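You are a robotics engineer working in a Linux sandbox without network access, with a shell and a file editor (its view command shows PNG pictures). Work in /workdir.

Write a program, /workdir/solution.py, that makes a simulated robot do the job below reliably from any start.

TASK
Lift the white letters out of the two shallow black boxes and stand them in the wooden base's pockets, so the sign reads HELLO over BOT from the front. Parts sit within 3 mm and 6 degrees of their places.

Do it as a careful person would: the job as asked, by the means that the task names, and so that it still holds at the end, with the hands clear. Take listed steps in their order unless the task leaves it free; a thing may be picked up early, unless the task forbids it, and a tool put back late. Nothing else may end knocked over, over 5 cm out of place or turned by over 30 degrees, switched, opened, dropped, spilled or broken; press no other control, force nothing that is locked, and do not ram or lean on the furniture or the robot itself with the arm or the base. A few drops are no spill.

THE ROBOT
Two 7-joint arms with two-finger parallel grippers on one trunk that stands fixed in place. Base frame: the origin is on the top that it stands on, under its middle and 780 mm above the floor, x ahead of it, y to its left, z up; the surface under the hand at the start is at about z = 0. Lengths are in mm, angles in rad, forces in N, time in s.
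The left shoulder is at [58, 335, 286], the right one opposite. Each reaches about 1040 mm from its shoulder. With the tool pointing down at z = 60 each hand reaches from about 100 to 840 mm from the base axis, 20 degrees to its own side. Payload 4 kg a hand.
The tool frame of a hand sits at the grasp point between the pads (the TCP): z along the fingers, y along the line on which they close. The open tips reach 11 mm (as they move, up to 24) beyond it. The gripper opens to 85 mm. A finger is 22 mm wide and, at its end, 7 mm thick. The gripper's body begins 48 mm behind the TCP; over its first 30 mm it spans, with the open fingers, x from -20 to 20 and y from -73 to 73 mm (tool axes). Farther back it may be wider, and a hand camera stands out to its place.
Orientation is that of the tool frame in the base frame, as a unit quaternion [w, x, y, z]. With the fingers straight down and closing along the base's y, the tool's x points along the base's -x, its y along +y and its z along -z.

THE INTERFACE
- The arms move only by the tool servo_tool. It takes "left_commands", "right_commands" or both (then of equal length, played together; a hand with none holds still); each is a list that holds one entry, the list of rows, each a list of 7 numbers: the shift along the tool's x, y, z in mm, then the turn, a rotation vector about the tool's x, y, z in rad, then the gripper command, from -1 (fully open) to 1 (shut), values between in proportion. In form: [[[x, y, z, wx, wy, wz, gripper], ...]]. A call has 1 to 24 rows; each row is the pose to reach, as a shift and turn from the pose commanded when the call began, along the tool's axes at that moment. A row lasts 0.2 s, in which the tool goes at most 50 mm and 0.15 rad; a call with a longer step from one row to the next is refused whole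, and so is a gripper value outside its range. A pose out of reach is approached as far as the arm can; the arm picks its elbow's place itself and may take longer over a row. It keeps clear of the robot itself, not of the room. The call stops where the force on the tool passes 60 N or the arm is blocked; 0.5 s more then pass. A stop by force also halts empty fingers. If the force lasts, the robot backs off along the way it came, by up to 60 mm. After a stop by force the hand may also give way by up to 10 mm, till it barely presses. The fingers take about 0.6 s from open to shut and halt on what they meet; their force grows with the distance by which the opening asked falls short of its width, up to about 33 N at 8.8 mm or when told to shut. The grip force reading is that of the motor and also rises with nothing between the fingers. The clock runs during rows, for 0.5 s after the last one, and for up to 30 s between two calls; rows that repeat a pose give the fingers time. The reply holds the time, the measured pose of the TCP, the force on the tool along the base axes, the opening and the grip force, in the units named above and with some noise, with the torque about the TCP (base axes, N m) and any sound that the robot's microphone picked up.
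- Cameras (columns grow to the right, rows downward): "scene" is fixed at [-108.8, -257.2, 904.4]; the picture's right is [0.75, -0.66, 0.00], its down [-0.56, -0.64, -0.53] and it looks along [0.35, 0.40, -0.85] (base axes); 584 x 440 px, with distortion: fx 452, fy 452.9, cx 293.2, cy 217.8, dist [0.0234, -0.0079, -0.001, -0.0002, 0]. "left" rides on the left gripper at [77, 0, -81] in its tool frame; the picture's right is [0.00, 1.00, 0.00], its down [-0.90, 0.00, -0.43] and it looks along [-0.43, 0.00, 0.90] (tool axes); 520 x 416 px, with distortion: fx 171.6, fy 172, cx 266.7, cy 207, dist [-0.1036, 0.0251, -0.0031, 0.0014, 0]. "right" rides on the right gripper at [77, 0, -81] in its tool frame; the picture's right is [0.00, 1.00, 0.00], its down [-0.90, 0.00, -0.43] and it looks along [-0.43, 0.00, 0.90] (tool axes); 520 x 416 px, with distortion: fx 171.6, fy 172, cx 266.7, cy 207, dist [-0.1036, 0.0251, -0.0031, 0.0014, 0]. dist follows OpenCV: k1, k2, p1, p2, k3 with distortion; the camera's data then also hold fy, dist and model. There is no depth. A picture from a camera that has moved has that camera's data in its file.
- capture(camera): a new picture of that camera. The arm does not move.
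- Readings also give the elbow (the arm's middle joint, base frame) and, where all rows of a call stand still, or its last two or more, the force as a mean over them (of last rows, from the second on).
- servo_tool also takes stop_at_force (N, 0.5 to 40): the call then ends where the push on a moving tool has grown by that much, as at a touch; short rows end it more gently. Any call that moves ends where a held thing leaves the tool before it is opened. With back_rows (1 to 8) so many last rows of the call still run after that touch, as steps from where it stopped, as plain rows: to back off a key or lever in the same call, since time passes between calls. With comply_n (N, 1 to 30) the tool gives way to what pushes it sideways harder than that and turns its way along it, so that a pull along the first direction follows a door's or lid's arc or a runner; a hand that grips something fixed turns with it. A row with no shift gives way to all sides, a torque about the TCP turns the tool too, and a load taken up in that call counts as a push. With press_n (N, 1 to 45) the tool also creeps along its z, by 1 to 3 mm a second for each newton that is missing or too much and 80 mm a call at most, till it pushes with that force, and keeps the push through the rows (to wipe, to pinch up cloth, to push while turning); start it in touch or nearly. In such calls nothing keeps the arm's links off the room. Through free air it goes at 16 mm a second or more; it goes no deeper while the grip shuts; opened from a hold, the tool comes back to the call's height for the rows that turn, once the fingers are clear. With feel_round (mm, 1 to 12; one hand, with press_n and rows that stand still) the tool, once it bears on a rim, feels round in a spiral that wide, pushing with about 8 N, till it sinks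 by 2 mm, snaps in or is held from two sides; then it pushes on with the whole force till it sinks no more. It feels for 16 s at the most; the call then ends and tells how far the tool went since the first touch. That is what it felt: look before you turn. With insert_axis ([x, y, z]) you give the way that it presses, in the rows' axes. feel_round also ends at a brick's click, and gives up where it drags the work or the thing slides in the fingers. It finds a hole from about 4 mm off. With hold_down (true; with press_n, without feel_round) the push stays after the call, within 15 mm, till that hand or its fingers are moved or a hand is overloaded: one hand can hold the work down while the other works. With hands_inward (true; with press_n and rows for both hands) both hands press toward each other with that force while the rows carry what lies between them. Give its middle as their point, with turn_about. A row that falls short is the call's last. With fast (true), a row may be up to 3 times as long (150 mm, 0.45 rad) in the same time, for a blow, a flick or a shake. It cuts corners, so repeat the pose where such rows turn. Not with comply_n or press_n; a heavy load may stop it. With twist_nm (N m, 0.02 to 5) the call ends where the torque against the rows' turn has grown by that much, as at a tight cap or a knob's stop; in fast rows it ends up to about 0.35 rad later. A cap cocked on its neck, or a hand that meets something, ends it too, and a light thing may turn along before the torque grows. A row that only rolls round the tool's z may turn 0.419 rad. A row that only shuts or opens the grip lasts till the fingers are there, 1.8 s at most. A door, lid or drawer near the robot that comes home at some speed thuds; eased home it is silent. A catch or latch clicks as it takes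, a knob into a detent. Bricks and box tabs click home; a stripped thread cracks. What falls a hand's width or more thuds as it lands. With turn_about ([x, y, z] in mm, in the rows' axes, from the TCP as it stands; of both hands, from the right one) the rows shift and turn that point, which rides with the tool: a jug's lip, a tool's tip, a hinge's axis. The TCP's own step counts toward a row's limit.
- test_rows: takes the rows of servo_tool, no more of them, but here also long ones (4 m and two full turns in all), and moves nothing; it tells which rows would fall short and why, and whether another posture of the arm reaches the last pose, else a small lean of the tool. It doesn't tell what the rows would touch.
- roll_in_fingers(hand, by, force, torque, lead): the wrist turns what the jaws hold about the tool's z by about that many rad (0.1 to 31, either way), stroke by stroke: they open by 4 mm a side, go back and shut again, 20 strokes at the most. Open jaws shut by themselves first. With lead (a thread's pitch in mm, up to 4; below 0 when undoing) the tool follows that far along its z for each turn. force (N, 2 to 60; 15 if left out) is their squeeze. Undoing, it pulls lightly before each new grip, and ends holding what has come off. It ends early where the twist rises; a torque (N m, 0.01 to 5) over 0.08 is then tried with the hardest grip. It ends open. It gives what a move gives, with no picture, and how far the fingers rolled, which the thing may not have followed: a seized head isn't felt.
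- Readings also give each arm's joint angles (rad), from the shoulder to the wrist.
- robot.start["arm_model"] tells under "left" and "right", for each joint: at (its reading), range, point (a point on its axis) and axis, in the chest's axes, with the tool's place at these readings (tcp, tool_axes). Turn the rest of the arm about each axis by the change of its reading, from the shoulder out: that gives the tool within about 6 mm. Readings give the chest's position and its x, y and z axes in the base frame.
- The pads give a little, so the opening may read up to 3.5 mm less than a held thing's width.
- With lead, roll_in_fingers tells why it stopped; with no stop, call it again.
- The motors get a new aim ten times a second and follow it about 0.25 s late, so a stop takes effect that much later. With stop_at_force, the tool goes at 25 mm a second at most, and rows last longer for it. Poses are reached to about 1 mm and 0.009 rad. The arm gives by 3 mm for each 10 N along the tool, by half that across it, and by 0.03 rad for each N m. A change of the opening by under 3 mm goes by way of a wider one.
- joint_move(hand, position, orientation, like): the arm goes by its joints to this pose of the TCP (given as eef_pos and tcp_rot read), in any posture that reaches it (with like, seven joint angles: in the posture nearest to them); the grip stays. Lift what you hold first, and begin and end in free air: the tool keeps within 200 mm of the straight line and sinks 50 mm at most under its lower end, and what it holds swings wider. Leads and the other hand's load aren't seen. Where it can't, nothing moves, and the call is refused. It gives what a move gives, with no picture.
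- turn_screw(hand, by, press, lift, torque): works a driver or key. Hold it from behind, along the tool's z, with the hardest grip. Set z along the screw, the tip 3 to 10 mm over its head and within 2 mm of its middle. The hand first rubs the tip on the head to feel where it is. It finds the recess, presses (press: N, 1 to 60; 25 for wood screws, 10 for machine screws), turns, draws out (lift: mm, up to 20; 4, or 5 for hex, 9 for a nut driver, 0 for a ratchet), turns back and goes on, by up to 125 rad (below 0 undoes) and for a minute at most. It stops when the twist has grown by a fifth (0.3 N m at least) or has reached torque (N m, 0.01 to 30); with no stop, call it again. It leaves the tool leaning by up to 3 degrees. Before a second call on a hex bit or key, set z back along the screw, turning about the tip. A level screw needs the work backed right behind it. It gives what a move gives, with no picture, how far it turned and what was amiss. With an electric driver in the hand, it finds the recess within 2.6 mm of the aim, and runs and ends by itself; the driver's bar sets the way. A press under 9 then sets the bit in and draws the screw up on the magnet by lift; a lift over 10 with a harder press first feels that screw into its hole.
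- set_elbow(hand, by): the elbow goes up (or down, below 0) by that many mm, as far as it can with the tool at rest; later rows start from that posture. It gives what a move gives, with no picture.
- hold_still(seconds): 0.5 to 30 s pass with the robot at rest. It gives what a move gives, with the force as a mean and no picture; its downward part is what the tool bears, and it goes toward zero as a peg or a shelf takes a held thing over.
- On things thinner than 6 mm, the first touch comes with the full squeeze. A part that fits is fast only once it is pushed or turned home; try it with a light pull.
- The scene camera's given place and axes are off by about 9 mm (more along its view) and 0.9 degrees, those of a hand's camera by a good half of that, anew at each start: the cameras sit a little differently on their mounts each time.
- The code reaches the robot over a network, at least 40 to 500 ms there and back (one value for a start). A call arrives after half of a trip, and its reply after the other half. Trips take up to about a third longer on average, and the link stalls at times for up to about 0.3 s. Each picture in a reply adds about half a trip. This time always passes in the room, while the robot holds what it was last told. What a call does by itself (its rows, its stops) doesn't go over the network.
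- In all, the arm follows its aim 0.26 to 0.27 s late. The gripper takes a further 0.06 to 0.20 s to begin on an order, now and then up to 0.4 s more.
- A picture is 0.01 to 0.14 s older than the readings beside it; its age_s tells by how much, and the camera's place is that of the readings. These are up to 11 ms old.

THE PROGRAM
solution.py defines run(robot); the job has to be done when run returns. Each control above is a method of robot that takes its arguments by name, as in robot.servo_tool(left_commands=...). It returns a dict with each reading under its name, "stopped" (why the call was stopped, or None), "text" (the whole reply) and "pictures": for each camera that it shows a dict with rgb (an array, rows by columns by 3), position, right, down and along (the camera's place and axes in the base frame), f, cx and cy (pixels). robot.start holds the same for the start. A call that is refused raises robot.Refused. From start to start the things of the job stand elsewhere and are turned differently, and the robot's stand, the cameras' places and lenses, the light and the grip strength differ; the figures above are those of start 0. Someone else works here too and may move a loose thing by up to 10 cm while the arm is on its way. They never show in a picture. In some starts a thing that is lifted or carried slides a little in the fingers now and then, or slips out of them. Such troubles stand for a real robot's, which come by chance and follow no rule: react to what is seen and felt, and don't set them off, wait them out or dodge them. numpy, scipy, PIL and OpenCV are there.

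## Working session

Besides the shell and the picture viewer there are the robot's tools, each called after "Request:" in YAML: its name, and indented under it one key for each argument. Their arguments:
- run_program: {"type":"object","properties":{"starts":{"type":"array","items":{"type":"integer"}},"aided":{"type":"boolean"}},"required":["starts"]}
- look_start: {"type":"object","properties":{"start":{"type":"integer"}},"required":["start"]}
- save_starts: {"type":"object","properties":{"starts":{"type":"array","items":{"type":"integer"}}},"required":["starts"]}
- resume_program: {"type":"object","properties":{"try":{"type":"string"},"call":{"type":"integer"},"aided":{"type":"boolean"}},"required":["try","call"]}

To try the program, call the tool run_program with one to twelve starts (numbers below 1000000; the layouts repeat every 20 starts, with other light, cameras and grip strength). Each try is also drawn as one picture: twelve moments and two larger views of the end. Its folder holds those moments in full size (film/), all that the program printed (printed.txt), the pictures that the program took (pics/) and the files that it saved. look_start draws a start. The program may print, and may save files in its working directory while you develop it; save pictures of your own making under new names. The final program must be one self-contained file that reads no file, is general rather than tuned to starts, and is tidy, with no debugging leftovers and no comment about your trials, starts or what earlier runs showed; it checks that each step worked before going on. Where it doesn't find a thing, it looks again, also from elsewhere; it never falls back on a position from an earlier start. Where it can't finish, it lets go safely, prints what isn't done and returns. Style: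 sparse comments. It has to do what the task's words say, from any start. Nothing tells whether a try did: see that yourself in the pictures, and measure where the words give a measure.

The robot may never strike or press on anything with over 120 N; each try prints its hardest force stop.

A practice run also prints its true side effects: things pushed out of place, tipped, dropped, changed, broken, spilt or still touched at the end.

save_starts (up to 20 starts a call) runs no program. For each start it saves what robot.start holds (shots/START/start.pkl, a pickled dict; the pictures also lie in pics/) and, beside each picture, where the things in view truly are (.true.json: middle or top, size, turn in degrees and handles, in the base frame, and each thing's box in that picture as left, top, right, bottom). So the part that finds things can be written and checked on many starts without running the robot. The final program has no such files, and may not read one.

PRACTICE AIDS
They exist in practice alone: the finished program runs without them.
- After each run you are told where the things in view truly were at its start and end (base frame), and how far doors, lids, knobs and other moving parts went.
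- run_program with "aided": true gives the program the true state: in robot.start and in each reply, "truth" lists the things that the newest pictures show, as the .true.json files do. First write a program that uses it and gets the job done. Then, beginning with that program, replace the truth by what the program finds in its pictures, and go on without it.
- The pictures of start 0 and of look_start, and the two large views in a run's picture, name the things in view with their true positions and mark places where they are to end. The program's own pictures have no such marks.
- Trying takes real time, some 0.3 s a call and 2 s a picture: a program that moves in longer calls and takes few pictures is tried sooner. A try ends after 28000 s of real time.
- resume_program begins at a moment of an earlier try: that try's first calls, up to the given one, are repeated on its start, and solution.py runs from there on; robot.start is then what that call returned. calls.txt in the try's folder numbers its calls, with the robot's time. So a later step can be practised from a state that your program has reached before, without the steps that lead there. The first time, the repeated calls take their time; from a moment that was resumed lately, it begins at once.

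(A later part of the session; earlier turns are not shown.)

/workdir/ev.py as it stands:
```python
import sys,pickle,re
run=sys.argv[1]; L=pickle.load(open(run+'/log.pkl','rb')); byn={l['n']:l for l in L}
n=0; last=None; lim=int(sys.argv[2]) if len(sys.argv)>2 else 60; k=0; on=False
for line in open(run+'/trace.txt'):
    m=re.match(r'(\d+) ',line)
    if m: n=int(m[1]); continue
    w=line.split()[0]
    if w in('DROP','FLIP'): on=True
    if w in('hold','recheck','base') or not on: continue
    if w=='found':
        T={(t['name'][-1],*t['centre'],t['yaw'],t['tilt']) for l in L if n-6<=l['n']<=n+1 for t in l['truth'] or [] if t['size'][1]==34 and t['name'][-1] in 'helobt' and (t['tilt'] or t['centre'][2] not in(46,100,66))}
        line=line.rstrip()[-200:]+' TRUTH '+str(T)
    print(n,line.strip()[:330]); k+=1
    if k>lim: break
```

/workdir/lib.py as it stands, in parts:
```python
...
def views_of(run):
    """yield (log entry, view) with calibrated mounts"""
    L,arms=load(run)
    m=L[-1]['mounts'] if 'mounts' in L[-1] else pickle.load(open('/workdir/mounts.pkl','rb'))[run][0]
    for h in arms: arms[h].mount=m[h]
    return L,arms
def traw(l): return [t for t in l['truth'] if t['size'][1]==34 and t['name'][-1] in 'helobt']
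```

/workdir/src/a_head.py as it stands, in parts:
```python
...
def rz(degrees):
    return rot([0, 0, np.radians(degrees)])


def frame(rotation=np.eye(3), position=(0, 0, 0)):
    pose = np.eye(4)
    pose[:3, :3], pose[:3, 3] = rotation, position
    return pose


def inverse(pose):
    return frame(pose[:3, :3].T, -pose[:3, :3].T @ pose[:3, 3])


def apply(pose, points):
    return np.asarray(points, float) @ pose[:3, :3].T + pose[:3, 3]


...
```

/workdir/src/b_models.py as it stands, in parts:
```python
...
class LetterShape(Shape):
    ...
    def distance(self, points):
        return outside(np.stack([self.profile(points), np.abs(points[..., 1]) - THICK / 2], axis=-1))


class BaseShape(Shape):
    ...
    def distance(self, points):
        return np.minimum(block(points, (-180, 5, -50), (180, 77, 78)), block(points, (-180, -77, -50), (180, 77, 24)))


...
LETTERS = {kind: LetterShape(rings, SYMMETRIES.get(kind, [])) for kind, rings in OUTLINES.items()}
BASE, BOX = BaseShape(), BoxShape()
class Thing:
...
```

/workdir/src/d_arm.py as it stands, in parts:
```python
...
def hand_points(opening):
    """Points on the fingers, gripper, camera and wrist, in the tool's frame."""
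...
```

View /workdir/r2.png

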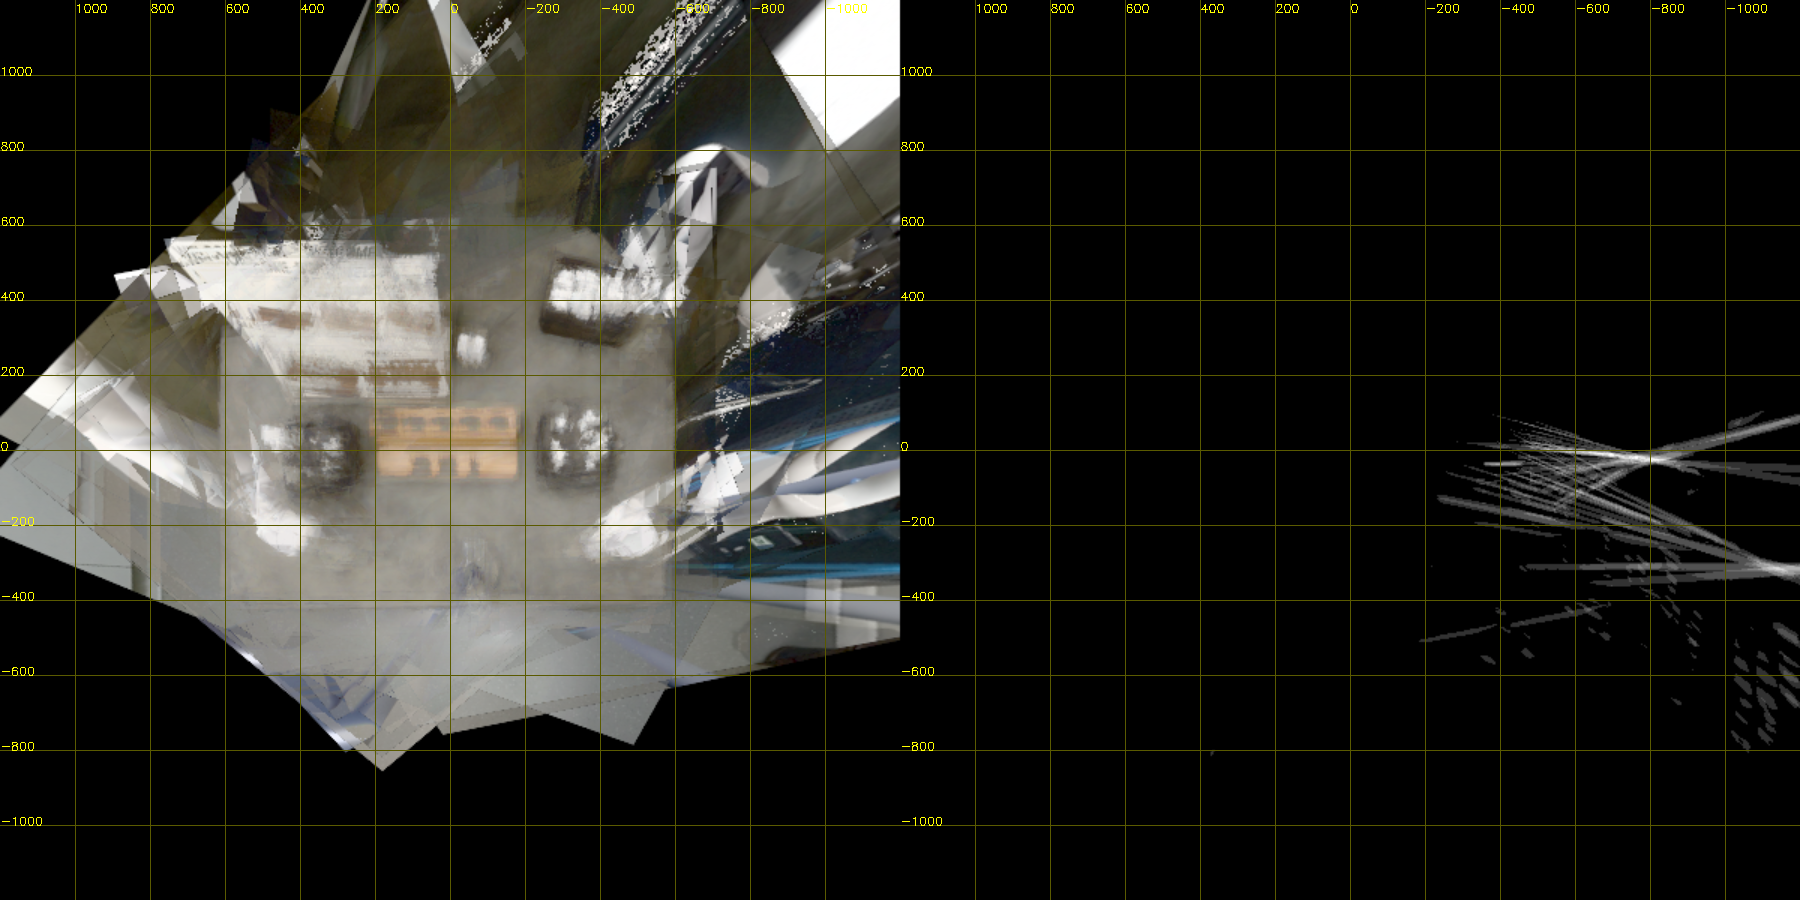

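```bash
cd /workdir && awk '$1>=363 && $1<=369 || $1>=376 && $1<=381 || $1>=401 && $1<=410' runs/012_start506/trace.txt | grep '^[0-9]' | cut -c1-290; echo; grep -A14 "FLIP" runs/012_start517/trace.txt | tail -1;  grep -A22 -E "== right B .* -> 5" runs/012_start517/trace.txt | cut -c1-270 | grep -v look_round | head -50; python ev.py runs/012_start506 200 | grep found | tail -6 | cut -c1-330
```

```text
363 t1185 r servo_tool<move<let_go<put<put [ 284.  -268.8  133.1] w41 F[-0.4  0.3 -0.2] J[0.4 0.2 0.1 2.4 0.  0.7 0.7] ['hardest press of base, trunk or arm so far: 58 N', 'stops so far: 9']
365 t1218 r servo_tool<move<travel<pick [ 297.8 -244.4  209.4] w45 F[0.6 0.1 0.2] J[0.8 0.7 0.1 1.7 0.3 1.7 0.3] ['hardest press of base, trunk or arm so far: 58 N', 'stops so far: 9']
366 t1220 r servo_tool<move<travel<pick [ 298.  -244.2  167.3] w45 F[ 0.3  0.8 -0.1] J[0.8 0.8 0.1 1.7 0.3 1.6 0.3] ['hardest press of base, trunk or arm so far: 58 N', 'stops so far: 9']
368 t1225 r servo_tool<creep<pick [ 297.5 -246.3   98.6] w45 F[ 1.4 -2.2  2. ] J[0.8 0.9 0.1 1.7 0.3 1.5 0.2] ['hardest press of base, trunk or arm so far: 58 N', 'stops so far: 9', "stopped in row 20 (right hand): the force on the tool changed by as much as was asked; the commanded pose n
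369 t1227 r servo_tool<move<free_hand [ 298.1 -243.2  165.2] w45 F[0.9 0.  0.1] J[0.8 0.8 0.1 1.7 0.3 1.6 0.3] ['hardest press of base, trunk or arm so far: 58 N', 'stops so far: 9']
377 t1277 r servo_tool<move<travel<pick [ 294.4 -249.8  208.4] w45 F[-0.4 -0.1  0.2] J[0.8 0.7 0.1 1.7 0.3 1.7 0.3] ['hardest press of base, trunk or arm so far: 58 N', 'stops so far: 9']
378 t1278 r servo_tool<move<travel<pick [ 293.9 -250.3  164.8] w45 F[-0.2  0.  -0.1] J[0.8 0.8 0.1 1.7 0.3 1.6 0.3] ['hardest press of base, trunk or arm so far: 58 N', 'stops so far: 9']
380 t1283 r servo_tool<creep<pick [ 294.6 -251.    85.5] w45 F[-0.1 -3.   1.2] J[0.8 1.  0.1 1.7 0.2 1.4 0.2] ['hardest press of base, trunk or arm so far: 58 N', 'stops so far: 9', "stopped in row 22 (right hand): the force on the tool changed by as much as was asked; the commanded pose n
381 t1286 r servo_tool<move<free_hand [ 295.6 -249.8  164.9] w45 F[0.1 0.5 0.4] J[0.8 0.8 0.1 1.7 0.3 1.6 0.3] ['hardest press of base, trunk or arm so far: 58 N', 'stops so far: 9']
401 t1363 r servo_tool<move<travel<look<look_round [ 282.1 -248.2  195.4] w85 F[ 0.  -0.9  0.3] J[ 0.3  0.1 -0.3  2.2  0.2  1.   1. ] ['hardest press of base, trunk or arm so far: 58 N', 'stops so far: 9']
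403 t1397 r servo_tool<move<travel<pick [ 296.2 -249.5  208.1] w45 F[-0.1  0.9  0.6] J[ 0.6  0.7 -0.2  1.7  0.4  1.8  0.1] ['hardest press of base, trunk or arm so far: 58 N', 'stops so far: 9']
404 t1398 r servo_tool<move<travel<pick [ 295.5 -249.8  164.9] w45 F[-0.4 -0.2 -0.4] J[ 0.6  0.8 -0.2  1.7  0.4  1.7  0.1] ['hardest press of base, trunk or arm so far: 58 N', 'stops so far: 9']
406 t1404 r servo_tool<creep<pick [ 294.5 -249.5   78.7] w45 F[ 0.4 -0.4 -0.5] J[ 0.6  1.  -0.2  1.7  0.4  1.5  0. ] ['hardest press of base, trunk or arm so far: 58 N', 'stops so far: 9']
407 t1405 r servo_tool<creep<pick [ 295.1 -249.6   71.9] w45 F[-0.2  0.   2.6] J[ 0.6  1.  -0.1  1.7  0.4  1.5  0. ] ['hardest press of base, trunk or arm so far: 58 N', 'stops so far: 9']
409 t1407 r servo_tool<grip<pick [ 295.5 -249.6   72.1] w34 F[0.8 0.3 2.3] J[ 0.6  1.  -0.1  1.7  0.4  1.5  0. ] ['hardest press of base, trunk or arm so far: 58 N', 'stops so far: 9']
410 t1410 r servo_tool<move [ 295.6 -249.   226.3] w34 F[ 0.4  0.1 -0.8] J[ 0.6  0.7 -0.2  1.7  0.4  1.8  0.1] ['hardest press of base, trunk or arm so far: 58 N', 'stops so far: 9']

   recheck B [ 253.9 -296.2   66.2] None True
   == right B [ 253.9 -296.2   66.2] -> 5 [272.3 149.   46.1] grasp [16.3  0.  25.5] 34 lean 25.0
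146 t426 r servo_tool<move<travel<pick [ 252.3 -298.7  185.4] w45 F[ 0.3 -0.1  0.5] J[ 0.4  0.2  0.4  2.2 -0.1  1.1 -0. ] 
147 t431 r servo_tool<move<travel<pick [ 256.7 -312.6  177. ] w45 F[0.5 0.8 1.1] J[ 0.2  0.1  0.7  2.4 -0.5  1.  -0.6] 
148 t434 r joint_move<swing<straighten<travel<pick [ 256.5 -312.2  187.1] w45 F[ 1.3 -0.1 -0.6] J[-0.4  0.1  0.1  2.3 -0.4  1.  -0.7] 
149 t435 r servo_tool<move<travel<pick [ 256.4 -312.7  135.2] w45 F[ 0.3  0.1 -0.6] J[-0.5  0.2  0.   2.4 -0.5  0.8 -0.6] 
151 t440 r servo_tool<creep<pick [ 256.1 -313.9   93.5] w45 F[ 0.4  0.5 -0.1] J[-0.5  0.4 -0.   2.5 -0.6  0.6 -0.4] 
153 t442 r servo_tool<grip<pick [ 256.1 -313.4   93.3] w34 F[ 0.1 -0.2 -0.8] J[-0.5  0.4 -0.   2.5 -0.6  0.6 -0.4] 
154 t445 r servo_tool<move [ 255.7 -313.2  226. ] w34 F[-0.5  0.5  0. ] J[-0.5 -0.   0.   2.3 -0.4  1.2 -0.8] 
   hold [-3.8  0.  31.5] 0.4
156 t451 r servo_tool<move<travel<put<put [271.7 132.1 226.9] w34 F[ 0.2  0.8 -0.5] J[ 0.6  0.4 -0.5  1.8 -0.1  0.6 -2.6] 
157 t453 r servo_tool<move<travel<put<put [272.9 130.5 109.9] w34 F[ 0.3  0.1 -0.7] J[ 0.7  0.6 -0.4  2.  -0.1  0.2 -2.5] 
   hold [-3.8  0.  31.5] 0.2
159 t456 r servo_tool<creep<insert<put<put [272.9 132.8  86.8] w34 F[ 0.2  0.2 -0.3] J[ 0.7  0.6 -0.4  2.  -0.1  0.2 -2.5] 
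160 t458 r servo_tool<creep<insert<put<put [272.9 132.4  72.9] w34 F[ 0.  -0.9  0.2] J[ 0.7  0.7 -0.4  2.  -0.1  0.1 -2.5] ["stopped in row 6 (right hand): the force on the tool changed by as much as was asked; the commanded pose now lies on the row's line, as far along
   hold [-3.8  0.  31.5] 0.2
162 t461 r servo_tool<grip<let_go<put<put [272.9 132.4  72.8] w41 F[ 0.1  0.  -0.3] J[ 0.7  0.7 -0.4  2.  -0.1  0.1 -2.5] 
163 t464 r servo_tool<move<let_go<put<put [271.7 131.5 172.6] w41 F[ 0.4  0.  -1.3] J[ 0.7  0.4 -0.4  1.9 -0.1  0.4 -2.5] 
   recheck B [272.3 148.2  46.1] 5 True
   == left L [294.6 378.7  66.1] -> 2 [355.7  80.4  99.9] grasp [-9.4  0.   6.8] 34 lean 5.0
165 t470 r servo_tool<move<travel<park<use [ 259.8 -329.   321.5] w41 F[-0.3 -0.2  0.1] J[-0.2 -0.3 -0.1  2.  -0.   1.4  0.1] 
166 t475 r servo_tool<move<park<use<pick [  25.8 -527.1  341.4] w85 F[-0.4  0.3 -0.1] J[-0.9 -0.4  0.6  2.   0.2  1.5 -0.3] 
167 t481 l servo_tool<move<use<pick [259.7 329.1 319.7] w85 F[-0.4 -0.1  0.4] J[ 0.5 -0.3  0.3  2.   0.1  1.4 -0.2] 
168 t483 l servo_tool<move<travel<pick [285.9 378.2 173. ] w45 F[0.4 0.9 0.1] J[ 0.3  0.1  0.6  2.3 -0.1  0.9  0. ] 
328 found [('H', [300.0, -320.0, 65.0], 0.92, 90)] missing [] TRUTH {('o', 356.0, -56.0, 100.0, 89.0, 16), ('h', 300.0, -319.0, 65.0, 100.0, 90)}
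337 found [('H', [300.0, -320.0, 65.0], 0.92, 90)] missing [] TRUTH {('o', 356.0, -56.0, 100.0, 89.0, 16), ('h', 300.0, -319.0, 65.0, 100.0, 90)}
346 found [('H', [300.0, -320.0, 65.0], 0.92, 90)] missing [] TRUTH {('o', 356.0, -56.0, 100.0, 89.0, 16), ('h', 300.0, -319.0, 65.0, 100.0, 90)}
375 found [('H', [284.0, -269.0, 65.0], 0.84, 90)] missing [] TRUTH {('h', 284.0, -268.0, 65.0, -114.0, 90), ('o', 355.0, -53.0, 101.0, 90.0, 47)}
389 found [('H', [284.0, -269.0, 65.0], 0.82, 90)] missing [] TRUTH {('o', 356.0, -60.0, 100.0, 89.0, 76), ('h', 284.0, -268.0, 65.0, -114.0, 90)}
401 found [('H', [284.0, -269.0, 65.0], 0.86, 90)] missing [] TRUTH {('h', 284.0, -268.0, 65.0, -114.0, 90), ('o', 356.0, -54.0, 101.0, -91.0, 106)}
```

```bash
cd /workdir && cat > c1.py <<'E'
from lib import *
L,arms=views_of('012_start506'); byn={l['n']:l for l in L}
print([(l['n'],[ (t['centre'],t['tilt']) for t in traw(l) if t['name'][-1]=='o' and t['centre'][2]>90]) for l in L if 100<l['n']<440 and ('review' not in l['tag'] or l['n']%5==0)])
for n,pos in ((367,[297.5,-246.3,98.6]),(379,[294.6,-251,85.5]),(405,[295.1,-249.6,71.9])):
    l=byn[n]; T=frame(l['pose'][:3,:3],pos); O=Thing(LETTERS['O'],frame(rz(-90),[356,-57,100])); pts=apply(inverse(T),apply(O.pose,O.shape.points))
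    h=hand_points(45); d=O.distance(apply(T,h)); print(n,'axes',T[:3,:3].T.round(2).tolist(),'model gap',d.min().round(1),h[d.argmin()])
    r=np.hypot(pts[:,0],pts[:,1]); print('  nearest O pts in tool frame',pts[np.argsort(r)[:3]].round().tolist(),r.min())
    B=Thing(BASE,l['base']); d=B.distance(apply(T,h)); print('  base gap',d.min().round(1),h[d.argmin()], 'box', min(Thing(BOX,b).distance(apply(T,h)).min() for b in l['boxes']))
E
python c1.py;  python ev.py runs/012_start517 | cut -c1-250; grep -B6 -A3 "creep<pick.*stopped" runs/012_start517/trace.txt | cut -c1-220
```

```text
[(103, []), (106, []), (112, []), (114, []), (117, [([342.0, -251.0, 177.0], 22)]), (121, [([355.0, -60.0, 138.0], 23)]), (124, [([355.0, -59.0, 101.0], 22)]), (127, [([355.0, -56.0, 100.0], 16)]), (130, [([355.0, -56.0, 100.0], 16)]), (132, [([355.0, -56.0, 100.0], 16)]), (135, [([355.0, -56.0, 100.0], 16)]), (138, [([355.0, -56.0, 100.0], 16)]), (141, [([355.0, -56.0, 100.0], 16)]), (144, [([355.0, -56.0, 100.0], 16)]), (147, [([355.0, -56.0, 100.0], 16)]), (149, [([355.0, -56.0, 100.0], 16)]), (152, [([355.0, -56.0, 100.0], 16)]), (170, [([356.0, -56.0, 100.0], 16)]), (173, [([356.0, -56.0, 100.0], 16)]), (176, [([356.0, -56.0, 100.0], 16)]), (179, [([356.0, -56.0, 100.0], 16)]), (182, [([356.0, -56.0, 100.0], 16)]), (186, [([356.0, -56.0, 100.0], 16)]), (193, [([356.0, -56.0, 100.0], 16)]), (195, [([356.0, -56.0, 100.0], 16)]), (198, [([356.0, -56.0, 100.0], 16)]), (202, [([356.0, -56.0, 100.0], 16)]), (206, [([356.0, -56.0, 100.0], 16)]), (209, [([356.0, -56.0, 100.0], 16)]), (216, [([356.0, -56.0, 100.0], 16)]), (218, [([356.0, -56.0, 100.0], 16)]), (221, [([356.0, -56.0, 100.0], 16)]), (225, [([356.0, -56.0, 100.0], 16)]), (229, [([356.0, -56.0, 100.0], 16)]), (232, [([356.0, -56.0, 100.0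], 16)]), (234, [([356.0, -56.0, 100.0], 16)]), (237, [([356.0, -56.0, 100.0], 16)]), (241, [([356.0, -56.0, 100.0], 16)]), (245, [([356.0, -56.0, 100.0], 16)]), (250, [([356.0, -56.0, 100.0], 16)]), (252, [([356.0, -56.0, 100.0], 16)]), (255, [([356.0, -56.0, 100.0], 16)]), (258, [([356.0, -56.0, 100.0], 16)]), (261, [([356.0, -56.0, 100.0], 16)]), (264, [([356.0, -56.0, 100.0], 16)]), (280, [([356.0, -56.0, 100.0], 16)]), (300, [([356.0, -56.0, 100.0], 16)]), (320, [([356.0, -56.0, 100.0], 16)]), (325, [([356.0, -56.0, 100.0], 16)]), (345, [([356.0, -56.0, 100.0], 16)]), (351, [([356.0, -56.0, 100.0], 16)]), (353, [([356.0, -56.0, 100.0], 16)]), (356, [([356.0, -56.0, 100.0], 16)]), (360, [([356.0, -56.0, 100.0], 16)]), (364, [([356.0, -56.0, 100.0], 16)]), (367, [([356.0, -56.0, 100.0], 16)]), (379, [([355.0, -53.0, 101.0], 47)]), (390, [([356.0, -60.0, 100.0], 76)]), (393, [([356.0, -60.0, 100.0], 76)]), (400, [([356.0, -54.0, 101.0], 106)]), (405, [([356.0, -54.0, 101.0], 106)]), (408, [([357.0, -51.0, 103.0], 149)]), (411, [([356.0, -62.0, 100.0], 163)]), (415, [([356.0, -62.0, 100.0], 163)]), (418, [([356.0, -62.0, 100.0], 163)]), (421, [([356.0, -62.0, 100.0], 163)]), (424, [([356.0, -62.0, 100.0], 163)]), (426, [([356.0, -62.0, 100.0], 163)]), (428, [([356.0, -62.0, 100.0], 163)]), (433, [([356.0, -62.0, 100.0], 163)]), (435, [([356.0, -62.0, 100.0], 163)]), (437, [([356.0, -62.0, 100.0], 163)])]
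367 axes [[0.24, 0.42, -0.87], [0.87, -0.5, -0.0], [-0.44, -0.75, -0.49]] model gap 26.6 [  43.3  -25.  -145. ]
  nearest O pts in tool frame [[67.0, -21.0, -173.0], [66.0, -24.0, -171.0], [67.0, -20.0, -175.0]] 70.16077090028051
  base gap 14.8 [  99.  -22. -103.] box 15.753780609115205
379 axes [[0.25, 0.43, -0.87], [0.87, -0.5, -0.0], [-0.43, -0.75, -0.49]] model gap 18.1 [  43.3  -25.  -200. ]
  nearest O pts in tool frame [[59.0, -20.0, -184.0], [60.0, -19.0, -186.0], [59.0, -23.0, -182.0]] 62.71499170210649
  base gap 19.2 [  99.  -22. -103.] box 3.023788192063237
405 axes [[0.24, 0.43, -0.87], [0.87, -0.5, -0.01], [-0.43, -0.75, -0.49]] model gap 4.6 [  43.3  -25.  -200. ]
  nearest O pts in tool frame [[47.0, -20.0, -189.0], [47.0, -19.0, -191.0], [48.0, -18.0, -188.0]] 51.04865824554851
  base gap 17.7 [  99.  -22. -103.] box 4.367421158365886
97 DROP L 0.87 [344.    0.5 175.7]
99 review [344.    0.5 175.7]
111 'B', [254.0, -296.0, 66.0], 0.64, 0), ('E', [187.0, 415.0, 66.0], 0.77, 1), ('O', [215.0, 358.0, 66.0], 0.79, 0), ('L', [295.0, 379.0, 66.0], 0.73, 0), ('L', [344.0, -14.0, 108.0], 0.7, 0)] missing [] TRUTH {('l', 344.0, -14.0, 108.0, -90.0, 0)}
111 == right L [343.8 -13.8 107.7] -> 3 [355.8  11.6  99.9] grasp [-8.  0.  6.] 34 lean 0.0
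130 FLIP B [-1.   0.  -0.2]
130 == right B [ 253.9 -296.    65.7] -> None [ 248.5 -216.4   61.6] grasp [-25.9   0.   31.1] 34 lean 60.0
138 review [ 253.9 -296.    65.7]
144 H', [315.0, -270.0, 66.0], 0.68, 1), ('B', [254.0, -296.0, 66.0], 0.67, 1), ('E', [187.0, 415.0, 66.0], 0.77, 1), ('O', [215.0, 358.0, 66.0], 0.79, 0), ('L', [295.0, 379.0, 66.0], 0.73, 0)] missing [] TRUTH set()
144 == right B [ 253.9 -296.2   66.2] -> 5 [272.3 149.   46.1] grasp [16.3  0.  25.5] 34 lean 25.0
163 == left L [294.6 378.7  66.1] -> 2 [355.7  80.4  99.9] grasp [-9.4  0.   6.8] 34 lean 5.0
185 == right H [ 315.3 -270.4   66. ] -> 0 [355.5 218.  100. ] grasp [-14.   0.   6.] 34 lean 1.0
206 == left E [187.2 415.4  65.6] -> 1 [355.6 149.2  99.9] grasp [-1.9  0.  22.7] 34 lean 20.0
235 == left O [215.4 357.7  66.2] -> 4 [355.8 -57.2  99.9] grasp [-17.9   0.   15.1] 34 lean 30.0
   FLIP B [-1.   0.  -0.2]
   == right B [ 253.9 -296.    65.7] -> None [ 248.5 -216.4   61.6] grasp [-25.9   0.   31.1] 34 lean 60.0
132 t384 r servo_tool<move<travel<pick [ 300.4 -133.3  193.4] w45 F[ 0.2 -0.1 -0.8] J[ 0.2  0.6 -0.4  1.7 -0.   1.4 -0.5] 
133 t389 r servo_tool<move<travel<pick [ 251.8 -270.2  209.3] w45 F[0.5 0.2 1.1] J[ 0.6  0.7 -0.7  2.1  0.6  1.7 -0.1] 
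134 t392 r joint_move<swing<straighten<travel<pick [ 251.7 -270.2  218.7] w45 F[0.3 0.4 0.3] J[ 1.1  0.5 -0.   2.1  0.5  1.5  0.3] 
135 t393 r servo_tool<move<travel<pick [ 250.  -270.1  167.8] w45 F[ 0.4 -0.4 -0.6] J[ 1.1  0.7 -0.   2.1  0.5  1.4  0.2] 
137 t398 r servo_tool<creep<pick [ 252.3 -269.7  109.7] w45 F[-1.   0.1  1.3] J[ 1.1  0.8 -0.   2.1  0.5  1.2  0.1] ["stopped in row 18 (right hand): the force on the tool changed by as much as was asked; the commanded p
138 t401 r servo_tool<move<free_hand [ 249.8 -270.6  171.1] w45 F[-0.3  0.9  0.4] J[ 1.1  0.7 -0.   2.1  0.5  1.4  0.2] 
   review [ 253.9 -296.    65.7]
139 t406 r servo_tool<move<travel<look<look_round [ 262.9 -296.5  200.3] w85 F[-0.1 -0.3  0.3] J[ 0.4  0.3  0.3  2.1 -0.1  1.3  0.1] 
```

```bash
cd /workdir && ls && cat build.sh && wc -l src/* && cat src/a_head.py src/b_models.py
```

```text
D10.pkl
D17.pkl
D_shape.pkl
__pycache__
b1.py
build.sh
c1.py
calbase.py
cam.py
d1.png
d1.py
d2.py
d_340.png
d_343.png
d_384.png
d_387.png
d_390.png
dev_aided.py
dev_drop.py
dev_flip.py
dev_ins.py
dev_log.py
dev_views.py
ed.py
ev.py
explore1.py
explore2.py
f1.png
faces.py
fin.py
g1.py
i1.py
ins.py
kin.py
lib.py
mont.py
mounts.pkl
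o1.png
o1.py
old_d_arm.py
p1.py
p2.out
p2.py
p2.txt
p3.py
p3a.txt
p3b.txt
p4.py
pics
prof
r1.png
r1.py
r2.png
r2.py
runs
s1.py
s2.py
s3.py
s4.py
s5.py
s6.py
s7.py
s8.py
shots
solution.py
src
src_v11
start0
sw.py
t.py
t1.py
t2.py
t3.py
t4.py
t5.py
t6.py
t7.py
t8.py
t9.py
tt.py
v
#!/bin/bash
cd /workdir; cat src/a_head.py src/b_models.py src/c_vision.py src/c_search.py src/d_arm.py src/e_plan.py src/f_job.py "$@" > solution.py; python -m pyflakes solution.py 2>/dev/null | head; python -c "exec(open('solution.py').read())"; wc -l solution.py
   88 src/a_head.py
  184 src/b_models.py
  121 src/c_search.py
  215 src/c_vision.py
  180 src/d_arm.py
  232 src/e_plan.py
  421 src/f_job.py
 1441 total
"""Stands the white letters in the wooden base's pockets: HELLO over BOT.

Letters and base are found by fitting their edge models to hand camera pictures.
Lengths are in mm. A letter's frame has x along the reading direction, y to its back, z up.
"""
import collections
import contextlib
import functools
import itertools

import cv2
import numpy as np
from scipy.spatial.transform import Rotation

UP = np.array([0.0, 0.0, 1.0])


def rot(vector):
    return cv2.Rodrigues(np.asarray(vector, float))[0]


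def turn_of(matrix):
    return Rotation.from_matrix(matrix).as_rotvec()


def rx(degrees):
    return rot([np.radians(degrees), 0, 0])


def ry(degrees):
    return rot([0, np.radians(degrees), 0])


def rz(degrees):
    return rot([0, 0, np.radians(degrees)])


def frame(rotation=np.eye(3), position=(0, 0, 0)):
    pose = np.eye(4)
    pose[:3, :3], pose[:3, 3] = rotation, position
    return pose


def inverse(pose):
    return frame(pose[:3, :3].T, -pose[:3, :3].T @ pose[:3, 3])


def apply(pose, points):
    return np.asarray(points, float) @ pose[:3, :3].T + pose[:3, 3]


def shifted(pose, by):
    return frame(pose[:3, :3], pose[:3, 3] + by)


def at_height(pose, z):
    return shifted(pose, UP * (z - pose[2, 3]))


def heading(vector):
    return np.degrees(np.arctan2(vector[1], vector[0]))


def unit(vectors):
    return vectors / (np.linalg.norm(vectors, axis=-1, keepdims=True) + 1e-12)


def apart(a, b):
    """Distance in mm and angle in degrees between two poses."""
    return np.linalg.norm(a[:3, 3] - b[:3, 3]), np.degrees(np.linalg.norm(turn_of(a[:3, :3].T @ b[:3, :3])))


def close(a, b, distance, degrees):
    return np.all(np.less(apart(a, b), (distance, degrees)))


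def span(a, b):
    """Level distance between points."""
    return np.linalg.norm(np.asarray(a)[..., :2] - np.asarray(b)[..., :2], axis=-1)


def slant(directions):
    """Angle in degrees from straight down."""
    return np.degrees(np.arccos(np.clip(-directions[..., 2], -1, 1)))


class Trouble(Exception):
    """A step did not work."""


# ---------------------------------------------------------------- shapes

THICK, HIGH, BEVEL = 34.0, 60.0, 0.25
BOX_FLOOR, BOX_RIM = 36.0, 66.0
BASE_TOP, POCKET_DEPTH = 78.0, 8.0


def arc(x, z, half_x, half_z, first, last, count, power=2.0):
    angles = np.radians(np.linspace(first, last, count))
    return [(x + half_x * np.sign(c) * abs(c) ** (2 / power), z + half_z * np.sign(s) * abs(s) ** (2 / power))
            for c, s in zip(np.cos(angles), np.sin(angles))]


# Outer rings run counterclockwise, holes clockwise.
OUTLINES = {
    "H": [[(-28.3, -30), (-10.5, -30), (-10.5, -5.2), (10.5, -5.2), (10.5, -30), (28.3, -30), (28.3, 30), (10.5, 30),
           (10.5, 9), (-10.5, 9), (-10.5, 30), (-28.3, 30)]],
    "E": [[(-24.9, -30), (24.9, -30), (24.9, -16.8), (-6.8, -16.8), (-6.8, -5.9), (21, -5.9), (21, 6.3), (-6.8, 6.3),
           (-6.8, 17.9), (24, 17.9), (24, 30), (-24.9, 30)]],
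    "L": [[(-23.3, -30), (23.2, -30), (23.2, -15.7), (-5.2, -15.7), (-5.2, 30), (-23.3, 30)]],
    "O": [arc(0, 0, 30.6, 30.1, 7.5, 352.5, 24, 2.35), arc(0, 0, 12.2, 16.7, 345, 15, 12, 2.3)],
    "B": [[(-27.1, -30), *arc(8, -13.2, 20, 16.8, -90, 60, 7, 2.25), *arc(6.5, 15.5, 16.5, 14.5, -45, 90, 6, 2.2),
           (-27.1, 30)],
          [(-9.2, 7.8), (-9.2, 18.6), *arc(0.3, 13.2, 6, 5.4, 90, -90, 5)],
          [(-9.2, -18.7), (-9.2, -4.6), *arc(2, -11.6, 7.9, 7.05, 90, -90, 5)]],
    "T": [[(-10.9, -30), (10.9, -30), (10.9, 15.7), (28, 15.7), (28, 30), (-28, 30), (-28, 15.7), (-10.9, 15.7)]],
}

# Letter, middle of the pocket's mouth in the base's frame, and the pocket's width.
POCKETS = [("H", (-137.6, 41, 78), 58), ("E", (-68.8, 41, 78), 50.7), ("L", (0, 41, 78), 47.8),
           ("L", (68.8, 41, 78), 47.8), ("O", (137.6, 41, 78), 47.8),
           ("B", (-70.2, -43.6, 24), 51.6), ("O", (0, -43.6, 24), 45.8), ("T", (68.8, -43.6, 24), 23)]

# Letter, and where its middle belongs in the base's frame.
SEATS = ([(kind, (68.8 * (i - 2), 40.8, 100.0)) for i, kind in enumerate("HELLO")]
         + [(kind, (68.7 * (i - 1), -42.4, 46.0)) for i, kind in enumerate("BOT")])


def outside(excess):
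    """Signed distance to a block, from how far a point exceeds each of its half sizes."""
    return np.linalg.norm(np.maximum(excess, 0), axis=-1) + np.minimum(excess.max(axis=-1), 0)


def block(points, low, high):
    return outside(np.maximum(np.subtract(low, points), points - np.asarray(high)))


class Shape:
    """Sample points along a body's edges, each with the normals of the two faces that meet there."""
    tone = None

    def __init__(self, edges, spacing):
        samples = []
        for start, end, first, second, sharp in edges:
            way = np.subtract(end, start)
            count = max(1, round(np.linalg.norm(way) / spacing))
            samples += [np.r_[start + way * (i + 0.5) / count, way / count, first, second, sharp]
                        for i in range(count)]
        self.points, self.spans, self.first, self.second, sharp = np.split(np.array(samples), [3, 6, 9, 12], axis=1)
        self.sharp = sharp[:, 0] > 0
        self.radius = np.linalg.norm(self.points, axis=1).max()

    def hides(self, points, eye, steps=np.arange(2, 100, 4.5)):
        rays = points[:, None] + unit(eye - points)[:, None] * steps[:, None]
        return self.contains(rays).any(axis=1)

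    def contains(self, points):
        return self.distance(points) < -0.3

    def facing(self, eye):
        """Indices of the samples that show as an edge from this point of the body's frame."""
        sight = unit(eye - self.points)
        first, second = (sight * self.first).sum(axis=1), (sight * self.second).sum(axis=1)
        front, back = np.maximum(first, second), np.minimum(first, second)
        shown = np.flatnonzero((front > 0) & ((back <= 0) | self.sharp & (back > 0.12)))
        lifted = self.points[shown] + 0.4 * (self.first[shown] + self.second[shown])
        return shown[~self.hides(lifted, eye)]


def rectangle(x0, x1, y0, y1, z, outward=1, sharp=False):
    corners = np.array([(x0, y0, z), (x1, y0, z), (x1, y1, z), (x0, y1, z)], float)
    return [(a, b, UP, outward * unit(np.cross(b - a, UP)), sharp) for a, b in zip(corners, np.roll(corners, -1, 0))]


class LetterShape(Shape):
    CELL, EXTENT = 0.5, 70

    def __init__(self, rings, symmetries):
        self.symmetries = [np.eye(3)] + symmetries
        edges, depth = [], np.array([0, THICK / 2 - BEVEL, 0])
        for ring in rings:
            corners = np.insert(np.array(ring, float), 1, 0, axis=1)
            following = np.roll(corners, -1, axis=0)
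            normals = unit(np.cross(depth, following - corners))
            for a, b, normal, before in zip(corners, following, normals, np.roll(normals, 1, axis=0)):
                edges += [(a + side, b + side, normal, unit(side), True) for side in (depth, -depth)]
                edges.append((a - depth, a + depth, normal, before, normal @ before < 0.6))
        super().__init__(edges, 3.5)
        self.corners = np.array([(x, y, z) for x, z in rings[0] for y in (-THICK / 2, THICK / 2)])
        solid = np.zeros((round(2 * self.EXTENT / self.CELL) + 1,) * 2, np.uint8)
        cv2.fillPoly(solid, [np.int32(np.round((np.array(ring) + self.EXTENT) / self.CELL)) for ring in rings], 1)
        inner, outer = (cv2.distanceTransform(mask, cv2.DIST_L2, 5) for mask in (solid, 1 - solid))
        self.field = (outer - np.maximum(inner - 1, 0)) * self.CELL
        self.weight_point = np.insert(np.argwhere(solid).mean(axis=0)[::-1] * self.CELL - self.EXTENT, 1, 0)
        self.rests, self.steady_rests = (self._rests(np.float32(rings[0]), margin) for margin in (0, 6))

    def _rests(self, ring, margin):
        """The rotations in which the letter lies flat, or stands with its weight this far inside its footing."""
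        hull = np.insert(cv2.convexHull(ring)[:, 0], 1, 0, axis=1) - self.weight_point
        standing = [ry(np.degrees(np.arctan2(b[2] - a[2], b[0] - a[0]))) for a, b in zip(hull, np.roll(hull, -1, 0))
                    if np.linalg.norm(b - a) > 7 and min(-a @ unit(b - a), b @ unit(b - a)) > margin]
        return self.distinct([np.eye(3), rx(90), rx(-90)] + standing, 3)

    def distinct(self, rotations, degrees):
        """Drops the rotations that put the same side up as an earlier one."""
        kept, ups = [], np.zeros((1, 3))
        for rotation in rotations:
            if (ups @ rotation[2]).max() < np.cos(np.radians(degrees)):
                kept.append(rotation)
                ups = np.vstack([ups, rotation[2] @ self.symmetries])
        return kept

    def resting(self, rotation, spot):
        """The pose with this rotation that rests on the given spot."""
        return frame(rotation, spot - UP * (self.corners @ rotation[2]).min())

    def profile(self, points):
        cells = ((points[..., ::2].clip(-self.EXTENT, self.EXTENT) + self.EXTENT) / self.CELL + 0.5).astype(int)
        return self.field[cells[..., 1], cells[..., 0]]

    def contains(self, points):
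        return (np.abs(points[..., 1]) < THICK / 2) & (self.profile(points) < -0.3)

    def distance(self, points):
        return outside(np.stack([self.profile(points), np.abs(points[..., 1]) - THICK / 2], axis=-1))


class BaseShape(Shape):
    tone = np.array([0.0, 1.0])

    def __init__(self):
        edges = rectangle(-181, 181, 5, 77.4, 78, sharp=True)
        edges += [edge for edge in rectangle(-180.6, 180.6, -77.4, 5, 23.3, sharp=True) if edge[3][1] < 0.5]
        for _, (x, y, z), width in POCKETS:
            edges += rectangle(x - width / 2, x + width / 2, y - 17.6, y + 17.6, z - 1.4, outward=-1)
        super().__init__(edges, 5)

    def distance(self, points):
        return np.minimum(block(points, (-180, 5, -50), (180, 77, 78)), block(points, (-180, -77, -50), (180, 77, 24)))


class BoxShape(Shape):
    tone = np.array([-1.0, 0.0])

    def __init__(self):
        super().__init__(rectangle(-90, 90, -87, 87, BOX_RIM, sharp=True), 5)

    def distance(self, points):
        return np.maximum(block(points, (-95, -93, -50), (95, 93, BOX_RIM)),
                          -block(points, (-88, -86, BOX_FLOOR), (88, 86, 500)))


SYMMETRIES = {"H": [rz(180)], "T": [rz(180)], "O": [rz(180), rx(180), ry(180)]}
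LETTERS = {kind: LetterShape(rings, SYMMETRIES.get(kind, [])) for kind, rings in OUTLINES.items()}
BASE, BOX = BaseShape(), BoxShape()


class Thing:
    def __init__(self, shape, pose, kind=None):
        self.shape, self.pose, self.kind = shape, pose, kind
        self.score = self.match = self.seen = 0.0
        self.seat = None

    @property
    def place(self):
        return self.pose[:3, 3]

    def distance(self, points):
        return self.shape.distance(apply(inverse(self.pose), points))

    def heights(self):
        return apply(self.pose, self.shape.corners)[:, 2]
```

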